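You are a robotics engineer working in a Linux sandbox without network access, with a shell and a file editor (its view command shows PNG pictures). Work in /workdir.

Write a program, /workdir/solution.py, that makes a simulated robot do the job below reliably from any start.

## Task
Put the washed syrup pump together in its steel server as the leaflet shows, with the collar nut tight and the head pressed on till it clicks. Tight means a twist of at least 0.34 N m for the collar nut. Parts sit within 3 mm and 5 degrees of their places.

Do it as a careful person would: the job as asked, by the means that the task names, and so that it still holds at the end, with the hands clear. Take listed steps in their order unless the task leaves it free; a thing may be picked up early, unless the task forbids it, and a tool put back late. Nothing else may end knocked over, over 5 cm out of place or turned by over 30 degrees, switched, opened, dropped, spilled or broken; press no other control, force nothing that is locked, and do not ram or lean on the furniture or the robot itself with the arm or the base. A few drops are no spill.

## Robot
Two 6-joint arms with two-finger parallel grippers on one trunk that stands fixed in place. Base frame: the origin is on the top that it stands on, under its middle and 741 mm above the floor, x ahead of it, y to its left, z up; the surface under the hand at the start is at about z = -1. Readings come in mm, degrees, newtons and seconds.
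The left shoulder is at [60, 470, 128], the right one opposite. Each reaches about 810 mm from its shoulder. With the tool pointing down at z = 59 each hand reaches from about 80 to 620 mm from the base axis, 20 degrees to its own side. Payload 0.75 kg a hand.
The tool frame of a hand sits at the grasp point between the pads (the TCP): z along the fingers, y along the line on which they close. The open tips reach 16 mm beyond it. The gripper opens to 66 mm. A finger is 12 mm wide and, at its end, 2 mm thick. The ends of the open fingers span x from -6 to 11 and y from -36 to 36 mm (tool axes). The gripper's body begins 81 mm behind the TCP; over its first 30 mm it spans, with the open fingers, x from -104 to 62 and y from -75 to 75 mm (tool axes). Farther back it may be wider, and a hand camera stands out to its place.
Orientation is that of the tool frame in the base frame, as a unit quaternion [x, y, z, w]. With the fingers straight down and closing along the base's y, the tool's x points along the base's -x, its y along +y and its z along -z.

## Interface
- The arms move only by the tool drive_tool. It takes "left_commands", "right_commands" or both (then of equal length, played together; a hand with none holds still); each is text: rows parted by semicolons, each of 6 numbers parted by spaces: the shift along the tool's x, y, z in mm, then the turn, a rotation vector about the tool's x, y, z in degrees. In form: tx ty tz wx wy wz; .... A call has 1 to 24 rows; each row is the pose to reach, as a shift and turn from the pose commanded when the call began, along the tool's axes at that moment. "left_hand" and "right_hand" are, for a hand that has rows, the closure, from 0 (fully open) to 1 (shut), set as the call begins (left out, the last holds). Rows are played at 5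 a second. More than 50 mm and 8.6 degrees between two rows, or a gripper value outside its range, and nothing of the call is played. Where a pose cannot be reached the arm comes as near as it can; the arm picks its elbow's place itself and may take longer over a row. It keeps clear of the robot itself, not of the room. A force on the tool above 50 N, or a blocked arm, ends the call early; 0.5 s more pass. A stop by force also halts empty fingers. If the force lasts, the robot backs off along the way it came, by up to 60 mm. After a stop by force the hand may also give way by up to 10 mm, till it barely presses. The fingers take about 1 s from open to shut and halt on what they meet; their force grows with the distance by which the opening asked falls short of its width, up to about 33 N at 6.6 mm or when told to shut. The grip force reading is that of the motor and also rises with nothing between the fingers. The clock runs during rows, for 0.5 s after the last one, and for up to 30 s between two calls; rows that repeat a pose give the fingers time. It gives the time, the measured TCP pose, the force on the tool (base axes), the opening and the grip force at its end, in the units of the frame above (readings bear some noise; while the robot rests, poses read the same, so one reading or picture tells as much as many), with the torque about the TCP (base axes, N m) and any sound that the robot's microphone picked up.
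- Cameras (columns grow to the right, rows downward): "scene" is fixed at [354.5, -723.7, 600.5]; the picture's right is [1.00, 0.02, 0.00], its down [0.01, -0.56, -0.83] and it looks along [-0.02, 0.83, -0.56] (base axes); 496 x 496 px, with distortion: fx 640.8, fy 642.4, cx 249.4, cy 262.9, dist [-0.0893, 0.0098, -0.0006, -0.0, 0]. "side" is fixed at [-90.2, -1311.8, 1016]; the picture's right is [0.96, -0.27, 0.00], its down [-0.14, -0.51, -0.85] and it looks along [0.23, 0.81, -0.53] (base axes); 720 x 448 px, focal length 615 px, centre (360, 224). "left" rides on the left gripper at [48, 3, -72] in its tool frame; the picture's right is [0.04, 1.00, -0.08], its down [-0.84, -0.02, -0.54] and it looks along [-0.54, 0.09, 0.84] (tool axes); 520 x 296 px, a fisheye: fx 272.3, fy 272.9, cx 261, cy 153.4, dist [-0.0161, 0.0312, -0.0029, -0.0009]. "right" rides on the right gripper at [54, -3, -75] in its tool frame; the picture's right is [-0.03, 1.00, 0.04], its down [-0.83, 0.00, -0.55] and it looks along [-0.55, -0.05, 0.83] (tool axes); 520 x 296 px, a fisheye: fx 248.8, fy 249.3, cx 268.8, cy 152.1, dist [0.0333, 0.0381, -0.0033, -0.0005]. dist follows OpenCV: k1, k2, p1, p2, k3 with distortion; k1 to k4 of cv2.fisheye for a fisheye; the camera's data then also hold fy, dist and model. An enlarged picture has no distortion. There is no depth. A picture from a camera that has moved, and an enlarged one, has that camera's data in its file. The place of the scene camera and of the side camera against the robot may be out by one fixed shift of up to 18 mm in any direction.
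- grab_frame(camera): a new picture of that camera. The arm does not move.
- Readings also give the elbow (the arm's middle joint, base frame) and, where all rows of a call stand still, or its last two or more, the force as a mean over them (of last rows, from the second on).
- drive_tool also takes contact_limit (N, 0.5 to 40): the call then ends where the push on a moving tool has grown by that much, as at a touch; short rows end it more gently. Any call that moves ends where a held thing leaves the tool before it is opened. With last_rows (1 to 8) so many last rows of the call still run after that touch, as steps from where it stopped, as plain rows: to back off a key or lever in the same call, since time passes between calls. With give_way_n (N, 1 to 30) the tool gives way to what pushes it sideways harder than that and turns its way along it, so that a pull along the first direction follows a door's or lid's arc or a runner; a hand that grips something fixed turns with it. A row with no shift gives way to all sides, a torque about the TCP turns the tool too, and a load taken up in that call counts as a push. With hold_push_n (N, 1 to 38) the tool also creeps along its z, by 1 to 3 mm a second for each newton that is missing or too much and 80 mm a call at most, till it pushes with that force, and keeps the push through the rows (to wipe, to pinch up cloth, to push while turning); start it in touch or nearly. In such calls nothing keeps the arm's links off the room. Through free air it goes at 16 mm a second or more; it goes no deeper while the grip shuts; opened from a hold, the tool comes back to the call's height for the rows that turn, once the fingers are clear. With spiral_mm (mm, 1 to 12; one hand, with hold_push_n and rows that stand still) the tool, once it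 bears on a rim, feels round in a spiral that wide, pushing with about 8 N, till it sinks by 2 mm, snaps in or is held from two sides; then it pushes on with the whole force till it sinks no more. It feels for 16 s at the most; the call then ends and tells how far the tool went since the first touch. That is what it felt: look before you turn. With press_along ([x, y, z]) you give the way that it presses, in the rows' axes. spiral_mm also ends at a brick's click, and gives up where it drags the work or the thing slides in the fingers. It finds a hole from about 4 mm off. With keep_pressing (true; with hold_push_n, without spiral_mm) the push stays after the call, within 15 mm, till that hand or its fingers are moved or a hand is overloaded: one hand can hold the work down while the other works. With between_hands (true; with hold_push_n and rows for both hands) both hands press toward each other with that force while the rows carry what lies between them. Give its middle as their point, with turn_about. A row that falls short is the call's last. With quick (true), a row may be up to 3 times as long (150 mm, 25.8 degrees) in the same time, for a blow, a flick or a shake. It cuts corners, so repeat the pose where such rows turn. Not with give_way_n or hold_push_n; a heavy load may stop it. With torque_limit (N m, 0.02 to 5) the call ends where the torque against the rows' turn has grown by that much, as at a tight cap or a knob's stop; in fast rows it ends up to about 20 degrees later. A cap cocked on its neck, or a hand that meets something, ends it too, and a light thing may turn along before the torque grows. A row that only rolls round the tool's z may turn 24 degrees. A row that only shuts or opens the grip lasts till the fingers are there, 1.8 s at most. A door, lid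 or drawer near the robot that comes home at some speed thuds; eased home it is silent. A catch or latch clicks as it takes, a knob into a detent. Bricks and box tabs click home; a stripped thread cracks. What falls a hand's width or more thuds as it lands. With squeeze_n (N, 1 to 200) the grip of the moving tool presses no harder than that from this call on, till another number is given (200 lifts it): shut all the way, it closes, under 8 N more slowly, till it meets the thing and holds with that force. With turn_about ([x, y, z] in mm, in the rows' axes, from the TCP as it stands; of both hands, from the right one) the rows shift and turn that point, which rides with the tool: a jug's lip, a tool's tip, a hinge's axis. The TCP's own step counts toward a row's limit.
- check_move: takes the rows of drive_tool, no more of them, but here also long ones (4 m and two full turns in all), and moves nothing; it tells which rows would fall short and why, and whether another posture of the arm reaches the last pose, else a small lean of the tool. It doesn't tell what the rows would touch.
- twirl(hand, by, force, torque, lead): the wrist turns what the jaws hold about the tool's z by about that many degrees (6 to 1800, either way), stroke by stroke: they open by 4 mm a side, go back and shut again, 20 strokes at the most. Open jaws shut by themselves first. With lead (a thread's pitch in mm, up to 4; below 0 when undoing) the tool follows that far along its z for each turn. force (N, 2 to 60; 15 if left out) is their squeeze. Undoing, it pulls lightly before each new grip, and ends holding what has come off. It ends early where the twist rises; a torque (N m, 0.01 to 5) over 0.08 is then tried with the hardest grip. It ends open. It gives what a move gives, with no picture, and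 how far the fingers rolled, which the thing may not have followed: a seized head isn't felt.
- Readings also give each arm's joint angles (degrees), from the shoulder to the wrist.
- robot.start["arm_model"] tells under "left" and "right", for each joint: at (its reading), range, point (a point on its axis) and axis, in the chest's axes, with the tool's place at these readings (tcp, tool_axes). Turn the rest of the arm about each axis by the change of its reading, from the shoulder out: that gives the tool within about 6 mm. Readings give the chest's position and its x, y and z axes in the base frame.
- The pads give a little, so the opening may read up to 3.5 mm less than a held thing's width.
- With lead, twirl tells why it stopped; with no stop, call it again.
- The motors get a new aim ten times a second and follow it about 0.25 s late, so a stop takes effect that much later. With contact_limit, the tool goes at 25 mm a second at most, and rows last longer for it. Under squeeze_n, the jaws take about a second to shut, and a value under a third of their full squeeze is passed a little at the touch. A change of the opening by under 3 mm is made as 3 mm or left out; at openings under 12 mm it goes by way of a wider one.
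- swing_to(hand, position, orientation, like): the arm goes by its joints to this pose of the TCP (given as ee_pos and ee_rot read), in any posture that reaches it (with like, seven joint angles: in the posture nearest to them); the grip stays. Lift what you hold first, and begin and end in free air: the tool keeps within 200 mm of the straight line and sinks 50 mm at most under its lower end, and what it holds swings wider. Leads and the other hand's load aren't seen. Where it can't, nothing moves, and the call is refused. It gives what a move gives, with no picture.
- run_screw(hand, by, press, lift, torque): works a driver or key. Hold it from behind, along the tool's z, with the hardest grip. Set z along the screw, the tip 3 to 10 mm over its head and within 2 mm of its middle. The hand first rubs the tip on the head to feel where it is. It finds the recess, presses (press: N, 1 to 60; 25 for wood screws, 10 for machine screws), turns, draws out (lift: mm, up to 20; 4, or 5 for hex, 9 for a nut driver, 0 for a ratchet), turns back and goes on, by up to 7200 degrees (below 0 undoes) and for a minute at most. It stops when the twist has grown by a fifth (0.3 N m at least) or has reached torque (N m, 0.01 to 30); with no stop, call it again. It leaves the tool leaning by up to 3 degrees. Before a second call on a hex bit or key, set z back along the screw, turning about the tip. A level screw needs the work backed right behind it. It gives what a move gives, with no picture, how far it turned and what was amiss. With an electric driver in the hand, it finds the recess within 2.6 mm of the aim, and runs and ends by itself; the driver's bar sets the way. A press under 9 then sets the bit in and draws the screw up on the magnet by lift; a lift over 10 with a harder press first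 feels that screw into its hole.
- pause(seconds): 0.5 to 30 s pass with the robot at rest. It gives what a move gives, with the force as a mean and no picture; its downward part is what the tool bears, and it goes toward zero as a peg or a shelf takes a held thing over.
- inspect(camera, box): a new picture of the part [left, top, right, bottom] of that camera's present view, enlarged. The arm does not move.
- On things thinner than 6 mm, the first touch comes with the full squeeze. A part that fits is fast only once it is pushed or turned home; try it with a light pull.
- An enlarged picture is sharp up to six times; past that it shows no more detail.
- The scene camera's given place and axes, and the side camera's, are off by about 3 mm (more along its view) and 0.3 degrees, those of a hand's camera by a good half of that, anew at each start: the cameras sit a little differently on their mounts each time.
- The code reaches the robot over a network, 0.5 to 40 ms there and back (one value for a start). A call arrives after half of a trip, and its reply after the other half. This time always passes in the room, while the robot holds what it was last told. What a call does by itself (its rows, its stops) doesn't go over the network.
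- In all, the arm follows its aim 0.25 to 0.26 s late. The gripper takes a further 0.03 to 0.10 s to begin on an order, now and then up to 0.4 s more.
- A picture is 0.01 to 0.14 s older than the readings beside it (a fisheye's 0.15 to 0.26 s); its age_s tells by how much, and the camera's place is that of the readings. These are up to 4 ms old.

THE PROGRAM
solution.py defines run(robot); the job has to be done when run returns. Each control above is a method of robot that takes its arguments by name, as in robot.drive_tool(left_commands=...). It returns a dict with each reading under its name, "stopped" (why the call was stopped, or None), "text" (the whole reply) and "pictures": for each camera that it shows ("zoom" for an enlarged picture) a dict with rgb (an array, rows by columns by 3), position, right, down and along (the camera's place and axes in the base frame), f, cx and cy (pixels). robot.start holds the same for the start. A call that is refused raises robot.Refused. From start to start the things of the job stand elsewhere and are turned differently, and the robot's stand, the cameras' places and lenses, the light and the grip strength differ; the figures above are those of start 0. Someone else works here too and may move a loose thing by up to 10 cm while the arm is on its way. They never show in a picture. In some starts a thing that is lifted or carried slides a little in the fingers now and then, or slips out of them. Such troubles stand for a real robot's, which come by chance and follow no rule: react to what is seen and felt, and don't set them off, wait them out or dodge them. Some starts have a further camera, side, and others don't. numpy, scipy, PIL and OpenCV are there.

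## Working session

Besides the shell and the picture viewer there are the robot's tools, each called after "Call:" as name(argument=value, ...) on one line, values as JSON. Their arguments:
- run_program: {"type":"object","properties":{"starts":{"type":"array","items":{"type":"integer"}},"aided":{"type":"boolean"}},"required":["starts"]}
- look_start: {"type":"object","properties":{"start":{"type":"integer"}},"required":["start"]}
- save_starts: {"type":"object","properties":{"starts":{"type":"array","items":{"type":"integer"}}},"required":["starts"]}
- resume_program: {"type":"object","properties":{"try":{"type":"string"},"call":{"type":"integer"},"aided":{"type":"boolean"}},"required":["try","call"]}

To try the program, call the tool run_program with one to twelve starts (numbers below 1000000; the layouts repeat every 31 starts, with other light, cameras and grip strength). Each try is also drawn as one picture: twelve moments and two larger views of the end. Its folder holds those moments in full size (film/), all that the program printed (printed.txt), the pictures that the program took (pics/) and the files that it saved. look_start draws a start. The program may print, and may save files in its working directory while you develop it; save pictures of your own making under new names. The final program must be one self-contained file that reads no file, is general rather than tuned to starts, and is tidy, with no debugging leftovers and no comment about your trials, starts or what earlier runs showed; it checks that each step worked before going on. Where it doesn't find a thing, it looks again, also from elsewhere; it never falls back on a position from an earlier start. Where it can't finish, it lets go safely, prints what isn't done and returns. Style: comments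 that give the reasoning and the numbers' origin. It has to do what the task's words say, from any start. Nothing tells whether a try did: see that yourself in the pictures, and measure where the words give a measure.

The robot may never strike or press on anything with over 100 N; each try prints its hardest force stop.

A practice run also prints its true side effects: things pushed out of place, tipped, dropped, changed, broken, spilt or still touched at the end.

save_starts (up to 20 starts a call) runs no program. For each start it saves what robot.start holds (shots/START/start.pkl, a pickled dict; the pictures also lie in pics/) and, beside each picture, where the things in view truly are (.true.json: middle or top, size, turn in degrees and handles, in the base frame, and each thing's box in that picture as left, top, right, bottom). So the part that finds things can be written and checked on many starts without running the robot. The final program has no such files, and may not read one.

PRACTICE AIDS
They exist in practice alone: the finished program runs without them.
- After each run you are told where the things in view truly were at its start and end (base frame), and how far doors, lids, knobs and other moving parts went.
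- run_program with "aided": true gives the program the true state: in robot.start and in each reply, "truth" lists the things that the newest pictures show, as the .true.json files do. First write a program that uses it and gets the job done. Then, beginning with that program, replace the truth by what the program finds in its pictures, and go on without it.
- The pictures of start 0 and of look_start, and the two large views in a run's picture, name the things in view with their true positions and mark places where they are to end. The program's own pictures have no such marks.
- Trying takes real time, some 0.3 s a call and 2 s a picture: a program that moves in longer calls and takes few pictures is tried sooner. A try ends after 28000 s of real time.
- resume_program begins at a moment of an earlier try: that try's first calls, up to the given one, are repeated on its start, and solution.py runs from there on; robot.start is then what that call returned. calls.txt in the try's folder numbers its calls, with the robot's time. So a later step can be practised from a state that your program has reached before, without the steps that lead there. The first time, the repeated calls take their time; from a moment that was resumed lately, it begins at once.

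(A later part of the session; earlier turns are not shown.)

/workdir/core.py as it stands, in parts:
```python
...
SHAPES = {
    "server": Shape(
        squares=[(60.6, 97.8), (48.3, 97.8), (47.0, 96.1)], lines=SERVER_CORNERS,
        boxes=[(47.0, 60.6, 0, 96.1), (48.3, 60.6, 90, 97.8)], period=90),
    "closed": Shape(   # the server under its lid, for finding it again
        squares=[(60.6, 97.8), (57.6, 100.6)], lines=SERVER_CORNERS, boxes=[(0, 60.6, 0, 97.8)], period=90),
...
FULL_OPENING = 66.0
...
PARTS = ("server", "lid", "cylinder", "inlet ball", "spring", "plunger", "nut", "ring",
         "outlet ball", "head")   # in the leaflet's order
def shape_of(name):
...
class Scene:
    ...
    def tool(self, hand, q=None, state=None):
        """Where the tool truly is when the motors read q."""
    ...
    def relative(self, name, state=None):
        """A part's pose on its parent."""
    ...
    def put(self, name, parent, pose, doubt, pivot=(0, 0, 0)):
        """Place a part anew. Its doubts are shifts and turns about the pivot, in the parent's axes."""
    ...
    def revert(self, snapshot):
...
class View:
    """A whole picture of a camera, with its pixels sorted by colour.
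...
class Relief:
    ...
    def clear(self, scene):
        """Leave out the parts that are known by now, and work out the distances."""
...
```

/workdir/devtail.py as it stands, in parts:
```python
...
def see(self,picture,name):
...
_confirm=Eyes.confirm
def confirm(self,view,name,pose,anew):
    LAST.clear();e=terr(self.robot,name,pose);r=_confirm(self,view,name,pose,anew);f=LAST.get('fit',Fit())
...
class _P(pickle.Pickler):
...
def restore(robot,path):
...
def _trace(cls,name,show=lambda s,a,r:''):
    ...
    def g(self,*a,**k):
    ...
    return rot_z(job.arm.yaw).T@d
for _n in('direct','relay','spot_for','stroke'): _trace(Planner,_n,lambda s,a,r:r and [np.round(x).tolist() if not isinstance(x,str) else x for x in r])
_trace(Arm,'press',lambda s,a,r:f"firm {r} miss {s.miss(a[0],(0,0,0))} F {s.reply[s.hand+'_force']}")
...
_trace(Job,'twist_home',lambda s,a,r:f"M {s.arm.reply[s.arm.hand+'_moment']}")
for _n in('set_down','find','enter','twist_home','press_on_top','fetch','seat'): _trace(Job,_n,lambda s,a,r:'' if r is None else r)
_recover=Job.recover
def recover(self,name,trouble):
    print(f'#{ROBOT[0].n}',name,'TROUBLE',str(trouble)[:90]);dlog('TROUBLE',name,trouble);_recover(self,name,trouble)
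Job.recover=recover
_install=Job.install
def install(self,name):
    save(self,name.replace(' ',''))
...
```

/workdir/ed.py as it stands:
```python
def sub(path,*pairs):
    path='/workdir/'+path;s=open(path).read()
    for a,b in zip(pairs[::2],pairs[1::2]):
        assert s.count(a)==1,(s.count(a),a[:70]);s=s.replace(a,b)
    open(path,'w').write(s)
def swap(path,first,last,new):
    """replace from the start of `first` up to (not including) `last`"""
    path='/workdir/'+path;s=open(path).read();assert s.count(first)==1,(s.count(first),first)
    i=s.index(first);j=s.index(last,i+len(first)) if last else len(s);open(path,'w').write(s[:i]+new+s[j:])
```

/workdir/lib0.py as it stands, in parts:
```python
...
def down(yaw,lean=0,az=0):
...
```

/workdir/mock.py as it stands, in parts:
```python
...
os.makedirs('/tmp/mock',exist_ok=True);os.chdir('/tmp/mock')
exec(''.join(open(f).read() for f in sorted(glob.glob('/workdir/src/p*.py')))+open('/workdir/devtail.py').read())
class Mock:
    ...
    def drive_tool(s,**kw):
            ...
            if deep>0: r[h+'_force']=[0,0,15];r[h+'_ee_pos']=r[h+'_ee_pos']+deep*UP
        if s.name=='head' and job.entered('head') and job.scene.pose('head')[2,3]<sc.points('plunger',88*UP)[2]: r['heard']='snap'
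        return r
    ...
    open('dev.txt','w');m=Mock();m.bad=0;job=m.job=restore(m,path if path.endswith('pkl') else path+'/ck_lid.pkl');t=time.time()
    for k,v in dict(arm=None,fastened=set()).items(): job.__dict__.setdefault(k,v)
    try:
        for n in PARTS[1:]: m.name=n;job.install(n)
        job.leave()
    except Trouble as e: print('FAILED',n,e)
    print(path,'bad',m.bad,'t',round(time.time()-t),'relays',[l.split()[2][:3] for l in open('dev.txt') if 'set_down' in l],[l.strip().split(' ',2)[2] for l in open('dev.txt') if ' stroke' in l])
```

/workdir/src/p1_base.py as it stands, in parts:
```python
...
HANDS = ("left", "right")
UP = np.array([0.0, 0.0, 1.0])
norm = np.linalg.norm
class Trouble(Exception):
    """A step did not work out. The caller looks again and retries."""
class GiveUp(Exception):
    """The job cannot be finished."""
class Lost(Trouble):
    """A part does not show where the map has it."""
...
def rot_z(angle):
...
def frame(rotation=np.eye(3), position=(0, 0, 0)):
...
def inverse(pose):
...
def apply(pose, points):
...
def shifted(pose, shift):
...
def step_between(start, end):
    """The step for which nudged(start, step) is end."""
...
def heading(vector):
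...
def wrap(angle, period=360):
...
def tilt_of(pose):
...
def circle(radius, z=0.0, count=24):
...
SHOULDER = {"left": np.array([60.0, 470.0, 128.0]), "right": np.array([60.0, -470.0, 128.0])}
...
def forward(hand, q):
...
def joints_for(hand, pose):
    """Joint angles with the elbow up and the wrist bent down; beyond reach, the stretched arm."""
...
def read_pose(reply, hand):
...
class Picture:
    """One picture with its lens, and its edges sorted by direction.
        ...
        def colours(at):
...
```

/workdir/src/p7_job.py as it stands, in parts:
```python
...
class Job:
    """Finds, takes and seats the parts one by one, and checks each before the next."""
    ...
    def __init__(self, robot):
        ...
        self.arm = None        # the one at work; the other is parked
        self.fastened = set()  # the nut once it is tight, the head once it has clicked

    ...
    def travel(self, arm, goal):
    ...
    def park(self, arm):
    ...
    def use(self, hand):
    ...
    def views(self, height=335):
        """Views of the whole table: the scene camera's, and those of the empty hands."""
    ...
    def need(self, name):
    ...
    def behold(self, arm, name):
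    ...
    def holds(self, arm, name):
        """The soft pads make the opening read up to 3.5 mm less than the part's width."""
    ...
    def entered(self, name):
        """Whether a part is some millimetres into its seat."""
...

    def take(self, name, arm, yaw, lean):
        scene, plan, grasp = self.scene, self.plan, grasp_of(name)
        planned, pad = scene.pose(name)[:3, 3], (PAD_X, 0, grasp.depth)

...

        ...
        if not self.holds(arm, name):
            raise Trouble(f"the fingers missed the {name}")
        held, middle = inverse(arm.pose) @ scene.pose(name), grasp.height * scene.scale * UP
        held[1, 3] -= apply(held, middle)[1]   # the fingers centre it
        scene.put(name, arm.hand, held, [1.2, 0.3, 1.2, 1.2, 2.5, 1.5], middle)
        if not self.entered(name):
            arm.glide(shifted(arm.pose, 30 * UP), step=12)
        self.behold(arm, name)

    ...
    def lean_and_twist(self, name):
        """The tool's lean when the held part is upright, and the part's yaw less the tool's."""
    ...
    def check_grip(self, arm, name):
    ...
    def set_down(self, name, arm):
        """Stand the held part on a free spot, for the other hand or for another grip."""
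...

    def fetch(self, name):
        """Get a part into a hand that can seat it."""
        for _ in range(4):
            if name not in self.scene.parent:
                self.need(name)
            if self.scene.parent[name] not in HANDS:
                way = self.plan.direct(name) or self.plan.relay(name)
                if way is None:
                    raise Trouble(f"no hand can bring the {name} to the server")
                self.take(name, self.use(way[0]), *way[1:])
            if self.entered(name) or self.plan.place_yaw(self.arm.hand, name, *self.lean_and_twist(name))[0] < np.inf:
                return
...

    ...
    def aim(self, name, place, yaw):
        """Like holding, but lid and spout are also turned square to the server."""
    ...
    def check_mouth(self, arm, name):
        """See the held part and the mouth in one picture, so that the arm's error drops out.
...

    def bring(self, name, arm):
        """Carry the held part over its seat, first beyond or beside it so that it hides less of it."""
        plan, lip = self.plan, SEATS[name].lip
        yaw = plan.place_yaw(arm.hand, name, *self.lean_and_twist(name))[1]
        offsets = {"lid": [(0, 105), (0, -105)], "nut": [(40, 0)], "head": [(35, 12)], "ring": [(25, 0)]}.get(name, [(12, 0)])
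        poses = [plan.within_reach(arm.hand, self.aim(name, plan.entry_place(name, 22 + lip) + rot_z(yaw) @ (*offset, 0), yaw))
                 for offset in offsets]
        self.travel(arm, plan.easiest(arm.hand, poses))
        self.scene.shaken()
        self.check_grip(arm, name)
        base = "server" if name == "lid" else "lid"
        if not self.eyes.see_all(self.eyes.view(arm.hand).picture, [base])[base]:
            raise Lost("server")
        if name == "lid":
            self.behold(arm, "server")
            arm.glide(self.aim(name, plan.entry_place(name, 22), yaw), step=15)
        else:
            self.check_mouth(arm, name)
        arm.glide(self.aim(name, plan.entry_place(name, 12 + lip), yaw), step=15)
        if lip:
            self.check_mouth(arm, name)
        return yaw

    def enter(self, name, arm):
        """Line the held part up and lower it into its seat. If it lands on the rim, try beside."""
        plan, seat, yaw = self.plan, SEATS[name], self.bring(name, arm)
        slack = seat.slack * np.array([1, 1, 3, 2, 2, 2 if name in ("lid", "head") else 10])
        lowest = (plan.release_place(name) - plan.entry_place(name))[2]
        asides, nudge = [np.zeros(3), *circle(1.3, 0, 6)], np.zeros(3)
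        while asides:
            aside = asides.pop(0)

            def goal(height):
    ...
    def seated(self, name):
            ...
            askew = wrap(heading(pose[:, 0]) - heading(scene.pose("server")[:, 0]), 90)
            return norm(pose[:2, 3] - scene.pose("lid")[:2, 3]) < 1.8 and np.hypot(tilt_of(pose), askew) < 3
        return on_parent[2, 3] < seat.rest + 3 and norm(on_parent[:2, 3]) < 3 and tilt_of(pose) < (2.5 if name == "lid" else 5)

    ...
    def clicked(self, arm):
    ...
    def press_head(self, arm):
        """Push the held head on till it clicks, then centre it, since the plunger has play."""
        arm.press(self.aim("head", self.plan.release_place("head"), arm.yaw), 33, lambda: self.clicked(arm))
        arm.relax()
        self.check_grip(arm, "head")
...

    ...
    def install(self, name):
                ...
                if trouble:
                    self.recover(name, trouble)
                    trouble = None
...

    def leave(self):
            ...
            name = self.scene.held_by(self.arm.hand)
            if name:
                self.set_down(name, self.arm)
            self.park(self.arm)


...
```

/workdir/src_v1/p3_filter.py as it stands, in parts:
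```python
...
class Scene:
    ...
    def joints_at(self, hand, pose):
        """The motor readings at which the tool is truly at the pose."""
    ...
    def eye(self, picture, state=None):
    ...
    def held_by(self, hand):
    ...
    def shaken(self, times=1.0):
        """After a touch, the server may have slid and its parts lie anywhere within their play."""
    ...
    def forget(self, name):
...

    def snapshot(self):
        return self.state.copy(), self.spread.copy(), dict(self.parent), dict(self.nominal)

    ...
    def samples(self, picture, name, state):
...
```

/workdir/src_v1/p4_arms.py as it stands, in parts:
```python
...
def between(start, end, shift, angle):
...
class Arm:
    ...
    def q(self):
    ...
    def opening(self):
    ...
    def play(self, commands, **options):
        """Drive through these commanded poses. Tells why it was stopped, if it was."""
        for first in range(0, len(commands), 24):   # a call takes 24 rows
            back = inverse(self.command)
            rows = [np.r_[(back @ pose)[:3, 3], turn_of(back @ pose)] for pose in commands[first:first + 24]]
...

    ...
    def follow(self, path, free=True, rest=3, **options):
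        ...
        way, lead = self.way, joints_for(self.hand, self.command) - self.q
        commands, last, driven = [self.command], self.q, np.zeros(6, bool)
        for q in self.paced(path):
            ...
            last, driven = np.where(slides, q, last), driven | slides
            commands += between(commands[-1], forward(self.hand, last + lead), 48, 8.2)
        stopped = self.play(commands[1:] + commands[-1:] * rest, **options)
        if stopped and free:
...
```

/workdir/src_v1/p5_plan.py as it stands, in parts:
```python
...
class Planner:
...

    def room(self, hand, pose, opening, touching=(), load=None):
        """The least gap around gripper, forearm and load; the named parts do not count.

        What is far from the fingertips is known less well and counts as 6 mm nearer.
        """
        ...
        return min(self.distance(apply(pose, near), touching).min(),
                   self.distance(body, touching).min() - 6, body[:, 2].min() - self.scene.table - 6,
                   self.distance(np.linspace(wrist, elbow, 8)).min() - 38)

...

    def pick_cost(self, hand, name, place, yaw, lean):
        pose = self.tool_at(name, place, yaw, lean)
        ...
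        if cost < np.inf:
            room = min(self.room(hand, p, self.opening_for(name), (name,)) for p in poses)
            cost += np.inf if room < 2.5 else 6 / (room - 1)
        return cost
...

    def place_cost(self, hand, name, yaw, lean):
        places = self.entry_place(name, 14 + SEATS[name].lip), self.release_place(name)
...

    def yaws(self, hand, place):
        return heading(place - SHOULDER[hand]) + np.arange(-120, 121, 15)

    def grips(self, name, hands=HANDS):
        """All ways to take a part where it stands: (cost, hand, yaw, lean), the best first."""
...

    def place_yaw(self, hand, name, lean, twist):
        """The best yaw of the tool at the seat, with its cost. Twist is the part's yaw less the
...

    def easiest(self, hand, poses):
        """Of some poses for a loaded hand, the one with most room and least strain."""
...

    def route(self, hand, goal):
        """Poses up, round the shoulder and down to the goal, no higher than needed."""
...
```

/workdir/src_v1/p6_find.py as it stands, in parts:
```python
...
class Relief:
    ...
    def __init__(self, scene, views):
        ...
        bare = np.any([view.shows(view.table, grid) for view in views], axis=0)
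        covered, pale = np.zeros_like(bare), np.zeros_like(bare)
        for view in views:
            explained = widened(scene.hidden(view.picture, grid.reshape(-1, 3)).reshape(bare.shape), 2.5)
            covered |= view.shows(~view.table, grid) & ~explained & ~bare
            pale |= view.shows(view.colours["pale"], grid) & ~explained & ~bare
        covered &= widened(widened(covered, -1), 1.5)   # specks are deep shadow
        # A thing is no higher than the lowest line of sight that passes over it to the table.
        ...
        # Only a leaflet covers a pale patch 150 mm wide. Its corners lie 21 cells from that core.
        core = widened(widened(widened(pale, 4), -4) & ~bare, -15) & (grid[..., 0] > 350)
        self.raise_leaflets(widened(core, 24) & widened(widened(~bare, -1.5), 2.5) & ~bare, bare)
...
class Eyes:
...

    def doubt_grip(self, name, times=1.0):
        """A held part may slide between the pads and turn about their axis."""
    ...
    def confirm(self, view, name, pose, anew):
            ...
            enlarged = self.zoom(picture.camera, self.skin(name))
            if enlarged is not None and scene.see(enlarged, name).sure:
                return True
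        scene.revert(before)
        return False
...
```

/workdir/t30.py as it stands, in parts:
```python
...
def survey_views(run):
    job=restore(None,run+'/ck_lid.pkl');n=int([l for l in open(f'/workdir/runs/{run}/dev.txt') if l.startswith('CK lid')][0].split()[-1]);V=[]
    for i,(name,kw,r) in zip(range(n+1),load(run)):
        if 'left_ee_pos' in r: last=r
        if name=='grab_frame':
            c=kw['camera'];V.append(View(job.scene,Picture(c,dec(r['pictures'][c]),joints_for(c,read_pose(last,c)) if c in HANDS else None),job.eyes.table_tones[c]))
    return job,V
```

View /workdir/m.png

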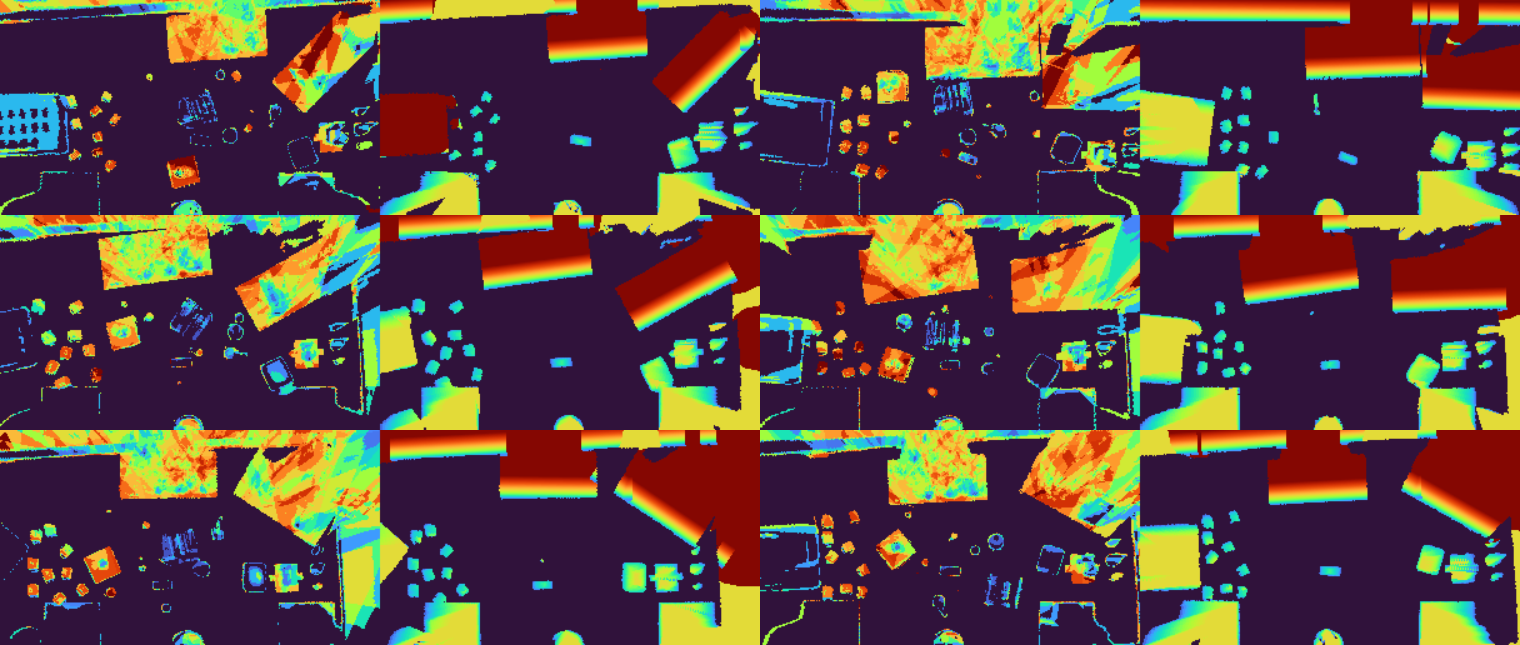

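```bash
cd /workdir && python3 - <<'EOF'
from ed import *
sub('src/p6_find.py','''        covered, pale = np.zeros_like(bare), np.zeros_like(bare)
''','''        covered, pale = np.zeros_like(bare), np.zeros(bare.shape)
''','''            pale |= view.shows(view.colours["pale"], grid) & ~explained & ~bare
''','''            # Glare makes a coloured thing pale in a view or two, so pale takes 3 in 10 views.
            pale += ~explained * (0.7 * view.shows(view.colours["pale"], grid) - 0.3 * view.shows(~view.colours["pale"], grid))
''','widened(widened(widened(pale, 4), -4)','widened(widened(widened((pale > 0) & ~bare, 4), -4)',
'''    def doubt_grip(''','''    def top_seen(self, hand, pose, name):
        """How many edge samples of a part's top the hand's camera would see from a pose."""
        scene, lens, now = self.scene, self.lenses[hand], self.scene.q[hand]
        scene.q[hand] = scene.joints_at(hand, pose)
        points = apply(scene.eye(lens), scene.samples(lens, name, scene.state)[1])
        scene.q[hand] = now
        return np.sum(points[:, 2] > self.skin(name)[:, 2].max() - 5)

    def doubt_grip(''')
sub('src/p4_arms.py','''        for first in range(0, len(commands), 24):   # a call takes 24 rows
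''','''        commands = [row for pair in itertools.pairwise([self.command, *commands]) for row in between(*pair, 48, 8.2)]
        for first in range(0, len(commands), 24):   # a call takes 24 rows, each up to 50 mm and 8.6 degrees
''','''[self.command], self.q, np.zeros(6, bool)''','''[], self.q, np.zeros(6, bool)''',
'''            commands += between(commands[-1], forward(self.hand, last + lead), 48, 8.2)
        stopped = self.play(commands[1:] + commands[-1:] * rest, **options)''','''            commands.append(forward(self.hand, last + lead))
        stopped = self.play(commands + commands[-1:] * rest, **options)''')
sub('src/p3_filter.py','''    def snapshot(''','''    def swap(self, one, other):
        for entries in (self.slot, self.parent, self.nominal):
            entries.update({b: entries.pop(a) for a, b in ((one, other), (other, one)) if a in entries})

    def snapshot(''')
sub('src/p5_plan.py','touching=(), load=None):','touching=(), load=None, doubt=6):','''and counts as 6 mm nearer.''','''and counts as nearer by the doubt.''',
'''self.distance(body, touching).min() - 6, body[:, 2].min() - self.scene.table - 6,
                   self.distance(np.linspace(wrist, elbow, 8)).min() - 38)''','''self.distance(body, touching).min() - doubt, body[:, 2].min() - self.scene.table - 6,
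                   self.distance(np.linspace(wrist, elbow, 8)).min() - 32 - doubt)''',
'''    def pick_cost(self, hand, name, place, yaw, lean):''','''    def pick_cost(self, hand, name, place, yaw, lean, doubt=6):''',
'''self.opening_for(name), (name,)) for p in poses)
            cost += np.inf if room < 2.5 else''','''self.opening_for(name), (name,), doubt=doubt) for p in poses)
            cost += np.inf if room < 2 else''',
'''    def yaws(self, hand, place):
        return heading(place - SHOULDER[hand]) + np.arange(-120, 121, 15)''','''    def yaws(self, hand, place, step=15):
        return heading(place - SHOULDER[hand]) + np.arange(-120, 121, step)''')
swap('src/p5_plan.py','    def grips(','    def place_yaw','''    def grips(self, name):
        """All ways to take a part where it stands: (cost, hand, yaw, lean), the best first.

        In a tight corner the search gets finer and gives up the gripper's safety margin.
        """
        pose, ways = self.scene.pose(name), []
        for step, leans, doubt in ((15, self.LEANS, 6), (4, range(-10, 45, 2), -2)):
            for hand in HANDS:
                for yaw, lean in itertools.product(self.yaws(hand, pose[:3, 3], step), leans):
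                    # The head's spout has to pass between the fingers.
                    if name != "head" or abs(wrap(heading(pose[:, 0]) - yaw, 180)) < 32:
                        cost = (self.pick_cost(hand, name, pose[:3, 3], yaw, lean, doubt)
                                + ((lean - grasp_of(name).lean) / 22) ** 2
                                + (wrap(yaw - heading(pose[:3, 3] - SHOULDER[hand])) / 150) ** 2)
                        if cost < np.inf:
                            ways.append((cost, hand, yaw, lean))
            if ways:
                break
        return sorted(ways)

''')
swap('src/p5_plan.py','    def easiest','    def route(','''    def carry_cost(self, hand, pose):
        room = self.room(hand, pose, self.scene.opening[hand], load=self.load_points(hand))
        return min(self.strain(hand, [pose], self.scene.held_by(hand)), 10) + 30 / max(room, 1)

''')
swap('src/p7_job.py','    def bring(','    def enter(','''    def bring(self, name, arm):
        """Carry the held part over its seat, by way of a place nearby from which the mouth shows well."""
        plan, seat, hand = self.plan, SEATS[name], arm.hand
        yaw = plan.place_yaw(hand, name, *self.lean_and_twist(name))[1]

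        def above(height):
            return self.aim(name, plan.entry_place(name, height + seat.lip), yaw)

        poses = [plan.within_reach(hand, shifted(above(22), rot_z(yaw) @ (ahead, aside, 0)))
                 for ahead in (-70, -40, -15, 12, 35) for aside in (0, -20, 20, -45, 45, -75, 75, -105, 105)]
        poses = [pose for pose in poses if pose is not None]
        seen = np.array([self.eyes.top_seen(hand, pose, seat.mouth) for pose in poses])
        costs = [plan.carry_cost(hand, pose) + norm(step_between(above(22), pose)) / 45 for pose in poses]
        self.travel(arm, poses[np.argmin(costs - 6 * seen / max(seen.max(), 1))])
        self.scene.shaken()
        self.check_grip(arm, name)
        base = "server" if name == "lid" else "lid"
        fit = self.eyes.see_all(self.eyes.view(hand).picture, [base])[base]
        if not fit and fit.samples >= 50:
            raise Lost("server")
        if name == "lid":
            self.behold(arm, "server")
        else:
            self.check_mouth(arm, name)
        if norm(step_between(arm.pose, above(22))) > 45:
            arm.glide(above(22), step=15)
        arm.glide(above(12), step=15)
        if seat.lip:
            self.check_mouth(arm, name)
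        return yaw

''')
sub('src/p7_job.py','''        for _ in range(4):
            if name not in self.scene.parent:
''','''        if name == "inlet ball":
            self.choose_ball()
        for _ in range(4):
            if name not in self.scene.parent:
''','''    def fetch(''','''    def choose_ball(self):
        """The balls are alike. The one that is harder to get at waits till the table is clearer."""
        def cost(name):
            return min(self.plan.grips(name), default=[np.inf])[0] if name in self.scene.parent else np.inf

        if self.scene.parent.get("inlet ball", "table") == "table" and cost("outlet ball") < cost("inlet ball") - 0.5:
            self.scene.swap("inlet ball", "outlet ball")

    def fetch(''','''raise Trouble(f"no hand can bring''','''raise GiveUp(f"no hand can bring''',
'''        arm.press(self.aim("head", self.plan.release_place("head"), arm.yaw), 33, lambda: self.clicked(arm))
''','''        goal = self.aim("head", self.plan.head_place() - 5 * UP, arm.yaw)
        if not self.clicked(arm):
            arm.press(goal, 33, lambda: self.clicked(arm))
        arm.press(goal, SEATS["plunger"].force - 3)   # the plunger has to be down on its spring, too
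''','''            return norm(pose[:2, 3] - scene.pose("lid")[:2, 3]) < 1.8 and np.hypot(tilt_of(pose), askew) < 3
''','''            return norm(pose[:3, 3] - self.plan.head_place()) < 2.2 and np.hypot(tilt_of(pose), askew) < 3
''','''            if name:
                self.set_down(name, self.arm)
            self.park(self.arm)
''','''            self.arm.relax()
            if name and not self.entered(name):
                self.set_down(name, self.arm)
            else:
                self.scene.forget(name)
                self.arm.grip(min(FULL_OPENING, self.arm.opening + 18))
                self.rise(self.arm, self.scene.table, 60)
            self.park(self.arm)
''')
sub('src/p5_plan.py','''    def place_cost(''','''    def head_place(self):
        """Where the head's foot is in the finished pump, with the plunger upright."""
        rise = sum(SEATS[name].rest for name in ("cylinder", "plunger", "head"))
        return self.scene.pose("lid")[:3, 3] + self.scene.scale * rise * UP

    def place_cost(''')
EOF
python3 build.py full.py; python3 - <<'EOF'
exec(open('/workdir/t30.py').read())
for run in('031_start50','031_start38','031_start44','031_start32','031_start47','030_start31','030_start36','031_start34'):
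    job,V=survey_views(run);a=job.plan.clutter.heights;b=Relief(job.scene,V).heights;g=job.plan.clutter.grid
    lost=(a>110)&(b<=110)&(g[...,0]<720);print(run,lost.sum(),g[lost].mean(0) if lost.any() else '')
EOF
sed -i 's/except Trouble as e: print/except (Trouble,GiveUp) as e: print/' mock.py; python3 mock.py 031_start50 031_start38 031_start44 031_start32 031_start47 | grep -v DONE
```

```text
031_start50 0 
031_start38 0 
031_start44 3 [ 535.   -480.     -7.72]
031_start32 0 
031_start47 0 
030_start31 0 
030_start36 0 
031_start34 0 
FAILED head the head does not sit right
031_start50 bad 0 t 67 relays [] ['right [0, 140.0, -40.0]']
FAILED head the head does not sit right
031_start38 bad 0 t 39 relays [] ['right [15, 93.0, 3.0]']
FAILED head the head does not sit right
031_start44 bad 0 t 43 relays [] ['right [15, 95.0, 5.0]']
FAILED outlet ball no hand can bring the outlet ball to the server
031_start32 bad 0 t 92 relays [] ['left [0, 36.0, -144.0]']
FAILED head the head does not sit right
031_start47 bad 0 t 41 relays [] ['left [0, 37.0, -143.0]']
```

```bash
cd /workdir && python3 - <<'EOF'
from ed import *
sub('src/p6_find.py','3 in 10 views','2 in 5 views','(0.7 * view','(0.6 * view','- 0.3 * view','- 0.4 * view')
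sub('mock.py',"<sc.points('plunger',88*UP)[2]: r['heard']='snap'","<sc.points('plunger',89*UP)[2]: r['heard']='snap'\n        if s.name=='head' and sc.parent['head']==h and job.entered('head'):\n            deep=job.plan.head_place()[2]-(sc.tool(h,q)@sc.relative('head'))[2,3]\n            if deep>0: r[h+'_force']=[0,0,25];r[h+'_ee_pos']=r[h+'_ee_pos']+deep*UP")
exec(open('/workdir/t30.py').read())
for run in('031_start32','031_start50','031_start44'):
    job=restore(None,run+'/ck_lid.pkl');sc=job.scene;pl=job.plan
    now={n:min(pl.grips(n),default=None) for n in PARTS[1:]}
    for k,n in enumerate(PARTS[1:]):
        g=min(pl.grips(n),default=None)
        if g is None or g[0]>3:
            print(run,n,sc.pose(n)[:2,3],'now',now[n] and np.round(now[n][0],1),now[n] and now[n][1:],'later',g and np.round(g[0],1))
            b=sc.snapshot()
            for a in range(0,360,60):
                sc.nominal['server']=shifted(sc.nominal['server'],rot_z(a)@(35,0,0));g=min(pl.grips(n),default=None);print('   ',a,g and (round(g[0],1),g[1],g[3]),end='');sc.revert(b)
            print()
        sc.put(n,SEATS[n].parent,frame(rot_z(0),SEATS[n].rest*UP),[0]*6)
EOF
```

```text
031_start32 spring [482.91  14.74] now 3.3 ('right', np.float64(100.89681558776817), 40) later 3.3
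    0 None    60 None    120 (np.float64(1.8), 'right', 32)    180 (np.float64(1.8), 'right', 32)    240 (np.float64(0.9), 'left', 18)    300 None
031_start32 outlet ball [ 291.32 -436.3 ] now None None later None
    0 None    60 None    120 None    180 None    240 None    300 None
031_start50 inlet ball [577.07 -20.67] now 4.8 ('right', np.float64(48.99041595679894), 28) later 4.8
    0 None    60 None    120 (np.float64(2.8), 'right', 30)    180 (np.float64(4.2), 'left', 38)    240 (np.float64(4.7), 'left', 38)    300 (np.float64(5.7), 'left', 40)
031_start44 ring [ 446.59 -199.28] now 4.1 ('right', np.float64(-16.997332518192508), 38) later 5.7
    0 (np.float64(4.3), 'right', 38)    60 (np.float64(3.9), 'right', 38)    120 (np.float64(3.9), 'right', 38)    180 (np.float64(5.6), 'right', 38)    240 (np.float64(4.1), 'right', 38)    300 (np.float64(3.8), 'right', 38)
```

```bash
cd /workdir && grep -h 'confirm.*ball' runs/031_start32/dev.txt; cat runs/0{28,30,31}_*/dev.txt | awk '/confirm/ && $9>25 && $9<999 && $11>0.4' | cut -c1-100; echo; cat runs/0{28,30,31}_*/dev.txt | awk '/confirm/ && $9<=25 && $NF=="False"' | cut -c1-100; n=$(grep 'confirm.*ball.*True' runs/031_start32/dev.txt | awk '{printf "runs/031_start32/v%04d.jpg ", substr($1,2)}'); python3 mont.py 3 420 $n runs/031_start32/pics/$(ls runs/031_start32/pics | grep 'scene.png' | sed -n 2p)
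```

```text
  #15 confirm scene inlet_ball 1 score 0.92 err 14 share 0.86 n 64 sur 0.6 True
  #16 confirm scene outlet_ball 1 score 0.70 err 355 share 0.67 n 64 sur 1.8 True
  #21 confirm left head 0 score 0.67 err 32 share 0.94 n 187 sur 1.9 True
  #11 confirm scene nut 1 score 0.61 err 29 share 0.99 n 148 sur 2.6 True
  #22 confirm left lid 0 score 0.66 err 34 share 0.90 n 279 sur 1.1 True
  #21 confirm left head 0 score 0.70 err 35 share 0.93 n 187 sur 1.5 True
  #11 confirm scene nut 1 score 0.60 err 29 share 0.99 n 148 sur 2.6 True
  #23 confirm left lid 0 score 0.64 err 34 share 0.89 n 279 sur 1.1 True
  #16 confirm scene outlet_ball 1 score 0.70 err 355 share 0.67 n 64 sur 1.8 True
  #21 confirm left nut 0 score 0.75 err 34 share 0.99 n 148 sur 0.8 True
  #24 confirm left lid 0 score 0.67 err 40 share 0.88 n 272 sur 1.7 True
  #43 confirm right ring 0 score 0.75 err 55 share 0.96 n 122 sur 1.0 True
  #17 confirm scene inlet_ball 1 score 0.86 err 728 share 0.41 n 64 sur 0.1 False
  #18 confirm scene inlet_ball 1 score 0.86 err 225 share 0.78 n 64 sur 0.4 True
  #19 confirm scene outlet_ball 1 score 0.86 err 728 share 0.44 n 64 sur 0.1 False
  #27 confirm left ring 0 score 0.79 err 34 share 0.94 n 122 sur 0.7 True
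  #139 confirm scene server 1 score 0.58 err 215 share 0.42 n 155 sur 0.9 False

  #236 confirm scene server 1 score 0.64 err 22 share 0.49 n 125 sur 0.7 False
  #297 confirm scene server 1 score 0.63 err 22 share 0.49 n 126 sur 1.1 False
  #318 confirm scene server 1 score 0.64 err 22 share 0.48 n 126 sur 1.0 False
  #22 confirm left lid 0 score 0.65 err 10 share 0.44 n 259 sur 3.2 False
```

View /workdir/m.png

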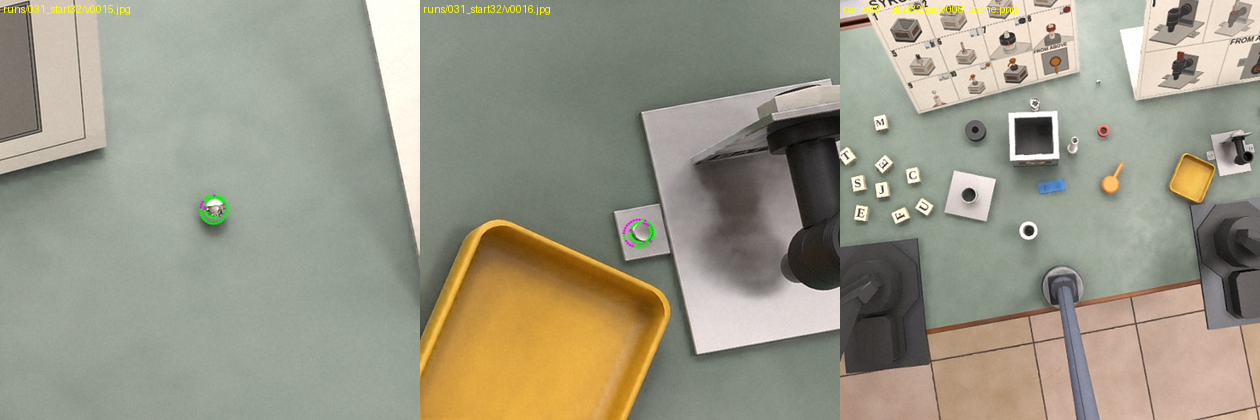

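```bash
cd /workdir && python3 - <<'EOF'
exec(open('/workdir/t30.py').read())
# ring test on logged confirm zooms
for run in sorted(glob.glob('/workdir/runs/03[01]_*')):
    run=run.split('/')[-1];job=restore(None,run+'/ck_lid.pkl');sc=job.scene
    C={int(l.split()[0][1:]):l.split()[3].replace('_',' ') for l in open(f'/workdir/runs/{run}/dev.txt') if 'confirm' in l and 'True' in l and ('ball' in l or 'spring' in l)}
    out=[]
    for i,(name,kw,r) in zip(range(max(C)+1),load(run)):
        if 'left_ee_pos' in r: last=r
        if i in C:
            c=kw['camera'];v=View(sc,Picture(c,dec(r['pictures']['zoom']),joints_for(c,read_pose(last,c)) if c in HANDS else None),job.eyes.table_tones[c])
            n=C[i];out.append((c[0],n[:3],*[round(float(v.shows(v.table,sc.points(n,circle(shape_of(n).girth+4,z))).mean()),2) for z in(0,6)]))
    print(run,out)
job=restore(None,'031_start32/ck_lid.pkl');sc=job.scene;pl=job.plan
d=sc.pose('server')[:3,3]-(380,28,0);print(d)
n='outlet ball';sc.put(n,'table',frame(position=(467+d[0],64+d[1],0)),[0]*6);pl.clutter.clear(sc)
f=lambda:(lambda g:g and (round(g[0],1),g[1],round(g[2]),g[3]))(min(pl.grips(n),default=None))
print('now',f())
for k in PARTS[1:8]:
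    sc.put(k,SEATS[k].parent,frame(rot_z(0),SEATS[k].rest*UP),[0]*6)
    if k in('spring','ring'): print(k,f())
b=sc.snapshot()
for a in (120,180,240):
    sc.nominal['server']=shifted(sc.nominal['server'],rot_z(a)@(35,0,0));print(a,f());sc.revert(b)
EOF
```

```text
030_start31 [('s', 'spr', 0.42, 0.5), ('s', 'inl', 1.0, 0.88), ('s', 'out', 0.92, 0.96)]
030_start36 [('s', 'spr', 0.42, 0.62), ('s', 'inl', 0.62, 0.75), ('s', 'out', 0.5, 0.71)]
031_start32 [('s', 'spr', 0.42, 0.42), ('s', 'inl', 0.83, 0.79), ('s', 'out', 0.12, 0.04)]
031_start34 [('s', 'spr', 0.67, 0.46), ('s', 'inl', 1.0, 0.79), ('s', 'out', 0.79, 0.79)]
031_start38 [('s', 'inl', 1.0, 0.96), ('s', 'out', 0.79, 0.83), ('l', 'spr', 0.67, 0.42)]
031_start44 [('s', 'spr', 0.71, 0.71), ('s', 'inl', 1.0, 0.96), ('s', 'out', 1.0, 1.0)]
031_start47 [('s', 'spr', 0.62, 0.46), ('s', 'inl', 0.75, 0.71), ('s', 'out', 0.79, 0.79)]
031_start50 [('s', 'spr', 0.67, 0.5), ('s', 'inl', 0.67, 0.75), ('s', 'out', 1.0, 0.83)]
[-2.86 -0.2  -8.02]
now None
spring None
ring None
120 (np.float64(2.2), 'left', -141, 18)
180 (np.float64(1.7), 'left', -135, 15)
240 (np.float64(1.8), 'left', -105, 10)
```

```bash
cd /workdir && python3 - <<'EOF'
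from ed import *
sub('src/p6_find.py','''            if enlarged is not None and scene.see(enlarged, name).sure:
                return True
''','''            if enlarged is not None and self.stands_in(enlarged, name):
                return True
''','''    def confirm(''','''    def stands_in(self, picture, name):
        """Whether a part surely shows. Of the server, the parts in it count too."""
        scene = self.scene
        if name in PLAIN_PARTS:
            return any(scene.see(picture, part).sure for part in scene.stack(name) if part in PLAIN_PARTS)
        # A bolt's head looks like a ball, but has no table close round it.
        view = View(scene, picture, self.table_tones[picture.camera])
        return (scene.see(picture, name).sure
                and view.shows(view.table, scene.points(name, circle(shape_of(name).girth + 4, 6))).mean() > 0.2)

    def confirm(''')
sub('src/p5_plan.py','''    def grips(self, name):''','''    def grips(self, name, tight=True):''','''            if ways:
                break
        return sorted(ways)
''','''            if ways or not tight:
                break
        return sorted(ways)

    def grip_cost(self, name):
        """How hard it is to take a part with all margins kept; 10 if that cannot be done."""
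        ways = self.grips(name, tight=False) if name in self.scene.parent else []
        return min([10] + [way[0] for way in ways])

    def blocker(self, name):
        """Another loose part without which this one could be taken, or None."""
        before = self.scene.snapshot()
        for other in PARTS[1:]:
            if other != name and self.scene.parent.get(other) == "table":
                self.scene.forget(other)
                freed = self.grip_cost(name) < 10
                self.scene.revert(before)
                if freed:
                    return other
        return None

    def server_shift(self, name, home):
        """The best shift of the server that frees a part behind it, or None. It stays within 40 mm of home."""
        scene, before, stack = self.scene, self.scene.snapshot(), self.scene.stack("server")
        place, skin = scene.pose("server")[:3, 3], scene.points("server", SHAPES["server"].skin) + 5 * UP
        near = [part for part in PARTS[1:] if scene.parent.get(part) == "table" and norm(scene.pose(part)[:3, 3] - place) < 220]
        least, shifts = min(8, self.distance(skin, stack).min() - 1), []
        for shift in (home - place) * (1, 1, 0) + np.vstack([circle(22, 0, 12), circle(38, 0, 12)]):
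            if min(self.distance(skin + share * shift, stack).min() for share in (0.3, 0.6, 1)) > least:
                scene.nominal["server"] = shifted(scene.nominal["server"], shift)
                if self.grip_cost(name) < 10:
                    reach = min(self.place_yaw(hand, "lid", lean, 0)[0] for hand in HANDS for lean in (10, 20))
                    shifts.append((sum(map(self.grip_cost, near)) + min(reach, 20), shift))
                scene.revert(before)
        return min(shifts, key=lambda pair: pair[0], default=(0, None))[1]
''')
sub('src/p7_job.py','''    def take(self, name, arm, yaw, lean):
''','''    def close_on(self, name, arm, yaw, lean):
''','''            raise Trouble(f"the fingers missed the {name}")
        held, middle = inverse(arm.pose) @ scene.pose(name), grasp.height * scene.scale * UP
''','''            raise Trouble(f"the fingers missed the {name}")

    def take(self, name, hand, yaw, lean):
        scene, arm = self.scene, self.use(hand)
        self.close_on(name, arm, yaw, lean)
        held, middle = inverse(arm.pose) @ scene.pose(name), grasp_of(name).height * scene.scale * UP
''','''                self.take(name, self.use(way[0]), *way[1:])
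''','''                self.take(name, *way)
''','''            if self.scene.parent[name] not in HANDS:
                way =''','''            if self.scene.parent[name] == "table" and self.plan.grip_cost(name) == 10:
                self.make_room(name)
            if self.scene.parent[name] not in HANDS:
                way =''','''        self.fastened = set()''','''        self.home = None       # where the server stood before the robot slid it
        self.fastened = set()''')
swap('src/p7_job.py','    def choose_ball','    def fetch','''    def choose_ball(self):
        """The balls are alike. The one that is harder to get at waits till the table is clearer."""
        if (self.scene.parent.get("inlet ball", "table") == "table"
                and self.plan.grip_cost("outlet ball") < self.plan.grip_cost("inlet ball") - 0.5):
            self.scene.swap("inlet ball", "outlet ball")

    def slide_server(self, handle, shift):
        """Slide the server by a part seated in it. A light push keeps the lid down."""
        scene, (_, hand, yaw, lean) = self.scene, self.plan.grips(handle)[0]
        arm = self.use(hand)
        self.close_on(handle, arm, yaw, lean)
        start = arm.pose
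        arm.glide(shifted(start, shift / 10 - 2 * UP), free=False)
        arm.glide(shifted(start, shift - 2 * UP), step=3, free=False)
        arm.relax()
        scene.nominal["server"] = shifted(scene.nominal["server"], (arm.pose - start)[:3, 3] * (1, 1, 0))
        scene.shaken(3)
        arm.grip(FULL_OPENING)
        self.rise(arm, self.eyes.skin(*scene.stack("server"))[:, 2].max())
        self.behold(arm, "server")

    def make_room(self, name):
        """Free a part that is hemmed in: put its neighbour elsewhere, or else slide the server a little."""
        blocker = self.plan.blocker(name)
        way = blocker and self.plan.relay(blocker)
        handles = [part for part in ("nut", "cylinder", "lid") if part in self.scene.stack("server")]
        if way:
            self.take(blocker, *way)
            self.set_down(blocker, self.arm)
        elif handles and self.plan.grips(handles[0]):
            self.home = self.scene.pose("server")[:3, 3] if self.home is None else self.home
            shift = self.plan.server_shift(name, self.home)
            if shift is not None:
                self.slide_server(handles[0], shift)

''')
swap('src/p7_job.py','    def recover(','    def install','''    def recover(self, trouble):
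        """Get the hand clear after a trouble, and bring the map up to date."""
        scene, arm = self.scene, self.arm
        arm.relax()
        arm.play([arm.command] * 4)   # time for the fingers to shut, if the part has left them
        name = scene.held_by(arm.hand)
        if name and not self.holds(arm, name):
            if self.entered(name):
                resting = inverse(scene.pose(SEATS[name].parent)) @ scene.pose(name)
                scene.put(name, SEATS[name].parent, frame(rot_z(heading(resting[:, 0])), SEATS[name].rest * UP), [1, 1, 8, 2, 2, 10])
            else:
                scene.forget(name)
        if not scene.held_by(arm.hand):
            arm.grip(min(FULL_OPENING, arm.opening + 18))
        self.rise(arm, scene.table, 50)
        if isinstance(trouble, Lost) and scene.parent.get(trouble.name) not in HANDS:
            self.need(trouble.name)

''')
sub('src/p7_job.py','self.recover(name, trouble)','self.recover(trouble)','''        if name == "inlet ball":
            self.choose_ball()
''','''        if self.scene.held_by(self.arm.hand) not in (None, name):
            self.set_down(self.scene.held_by(self.arm.hand), self.arm)
        if name == "inlet ball":
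            self.choose_ball()
''')
sub('devtail.py','def recover(self,name,trouble):','def recover(self,trouble):\n    name=self.scene.held_by(self.arm.hand)','_recover(self,name,trouble)','_recover(self,trouble)',"for _n in('set_down',","for _n in('make_room','slide_server','set_down',","for _n in('direct',","_trace(Planner,'server_shift',lambda s,a,r:r)\nfor _n in('direct',")
sub('mock.py',"    for k,v in dict(arm=None,fastened=set()).items(): job.__dict__.setdefault(k,v)\n","""    for k,v in dict(home=None).items(): job.__dict__.setdefault(k,v)
    if path=='031_start32': job.scene.put('outlet ball','table',frame(position=(464,64,0)),[0]*6);job.plan.clutter.clear(job.scene)
    _co=Job.close_on
    def co(n,*a,job=job,m=m):
        old,m.name=m.name,n;_co(job,n,*a);m.name=old
    job.close_on=co
""")
EOF
python3 build.py full.py; python3 mock.py 031_start32; grep 'server_shift\|make_room' /tmp/mock/dev.txt;  python3 mock.py 031_start50; grep 'server_shift\|make_room' /tmp/mock/dev.txt
```

```text
FAILED head the head does not sit right
031_start32 bad 0 t 118 relays [] ['left [0, 35.0, -145.0]']
#138 server_shift spring [-19.05  11.     0.  ] cpu53
#163 make_room spring  cpu62
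FAILED head the head does not sit right
031_start50 bad 0 t 115 relays [] ['right [0, 140.0, -40.0]']
#329 server_shift ring None cpu27
#329 make_room ring  cpu30
#373 server_shift outlet ball [-19.   -32.91   0.  ] cpu16
#393 make_room outlet ball  cpu20
```

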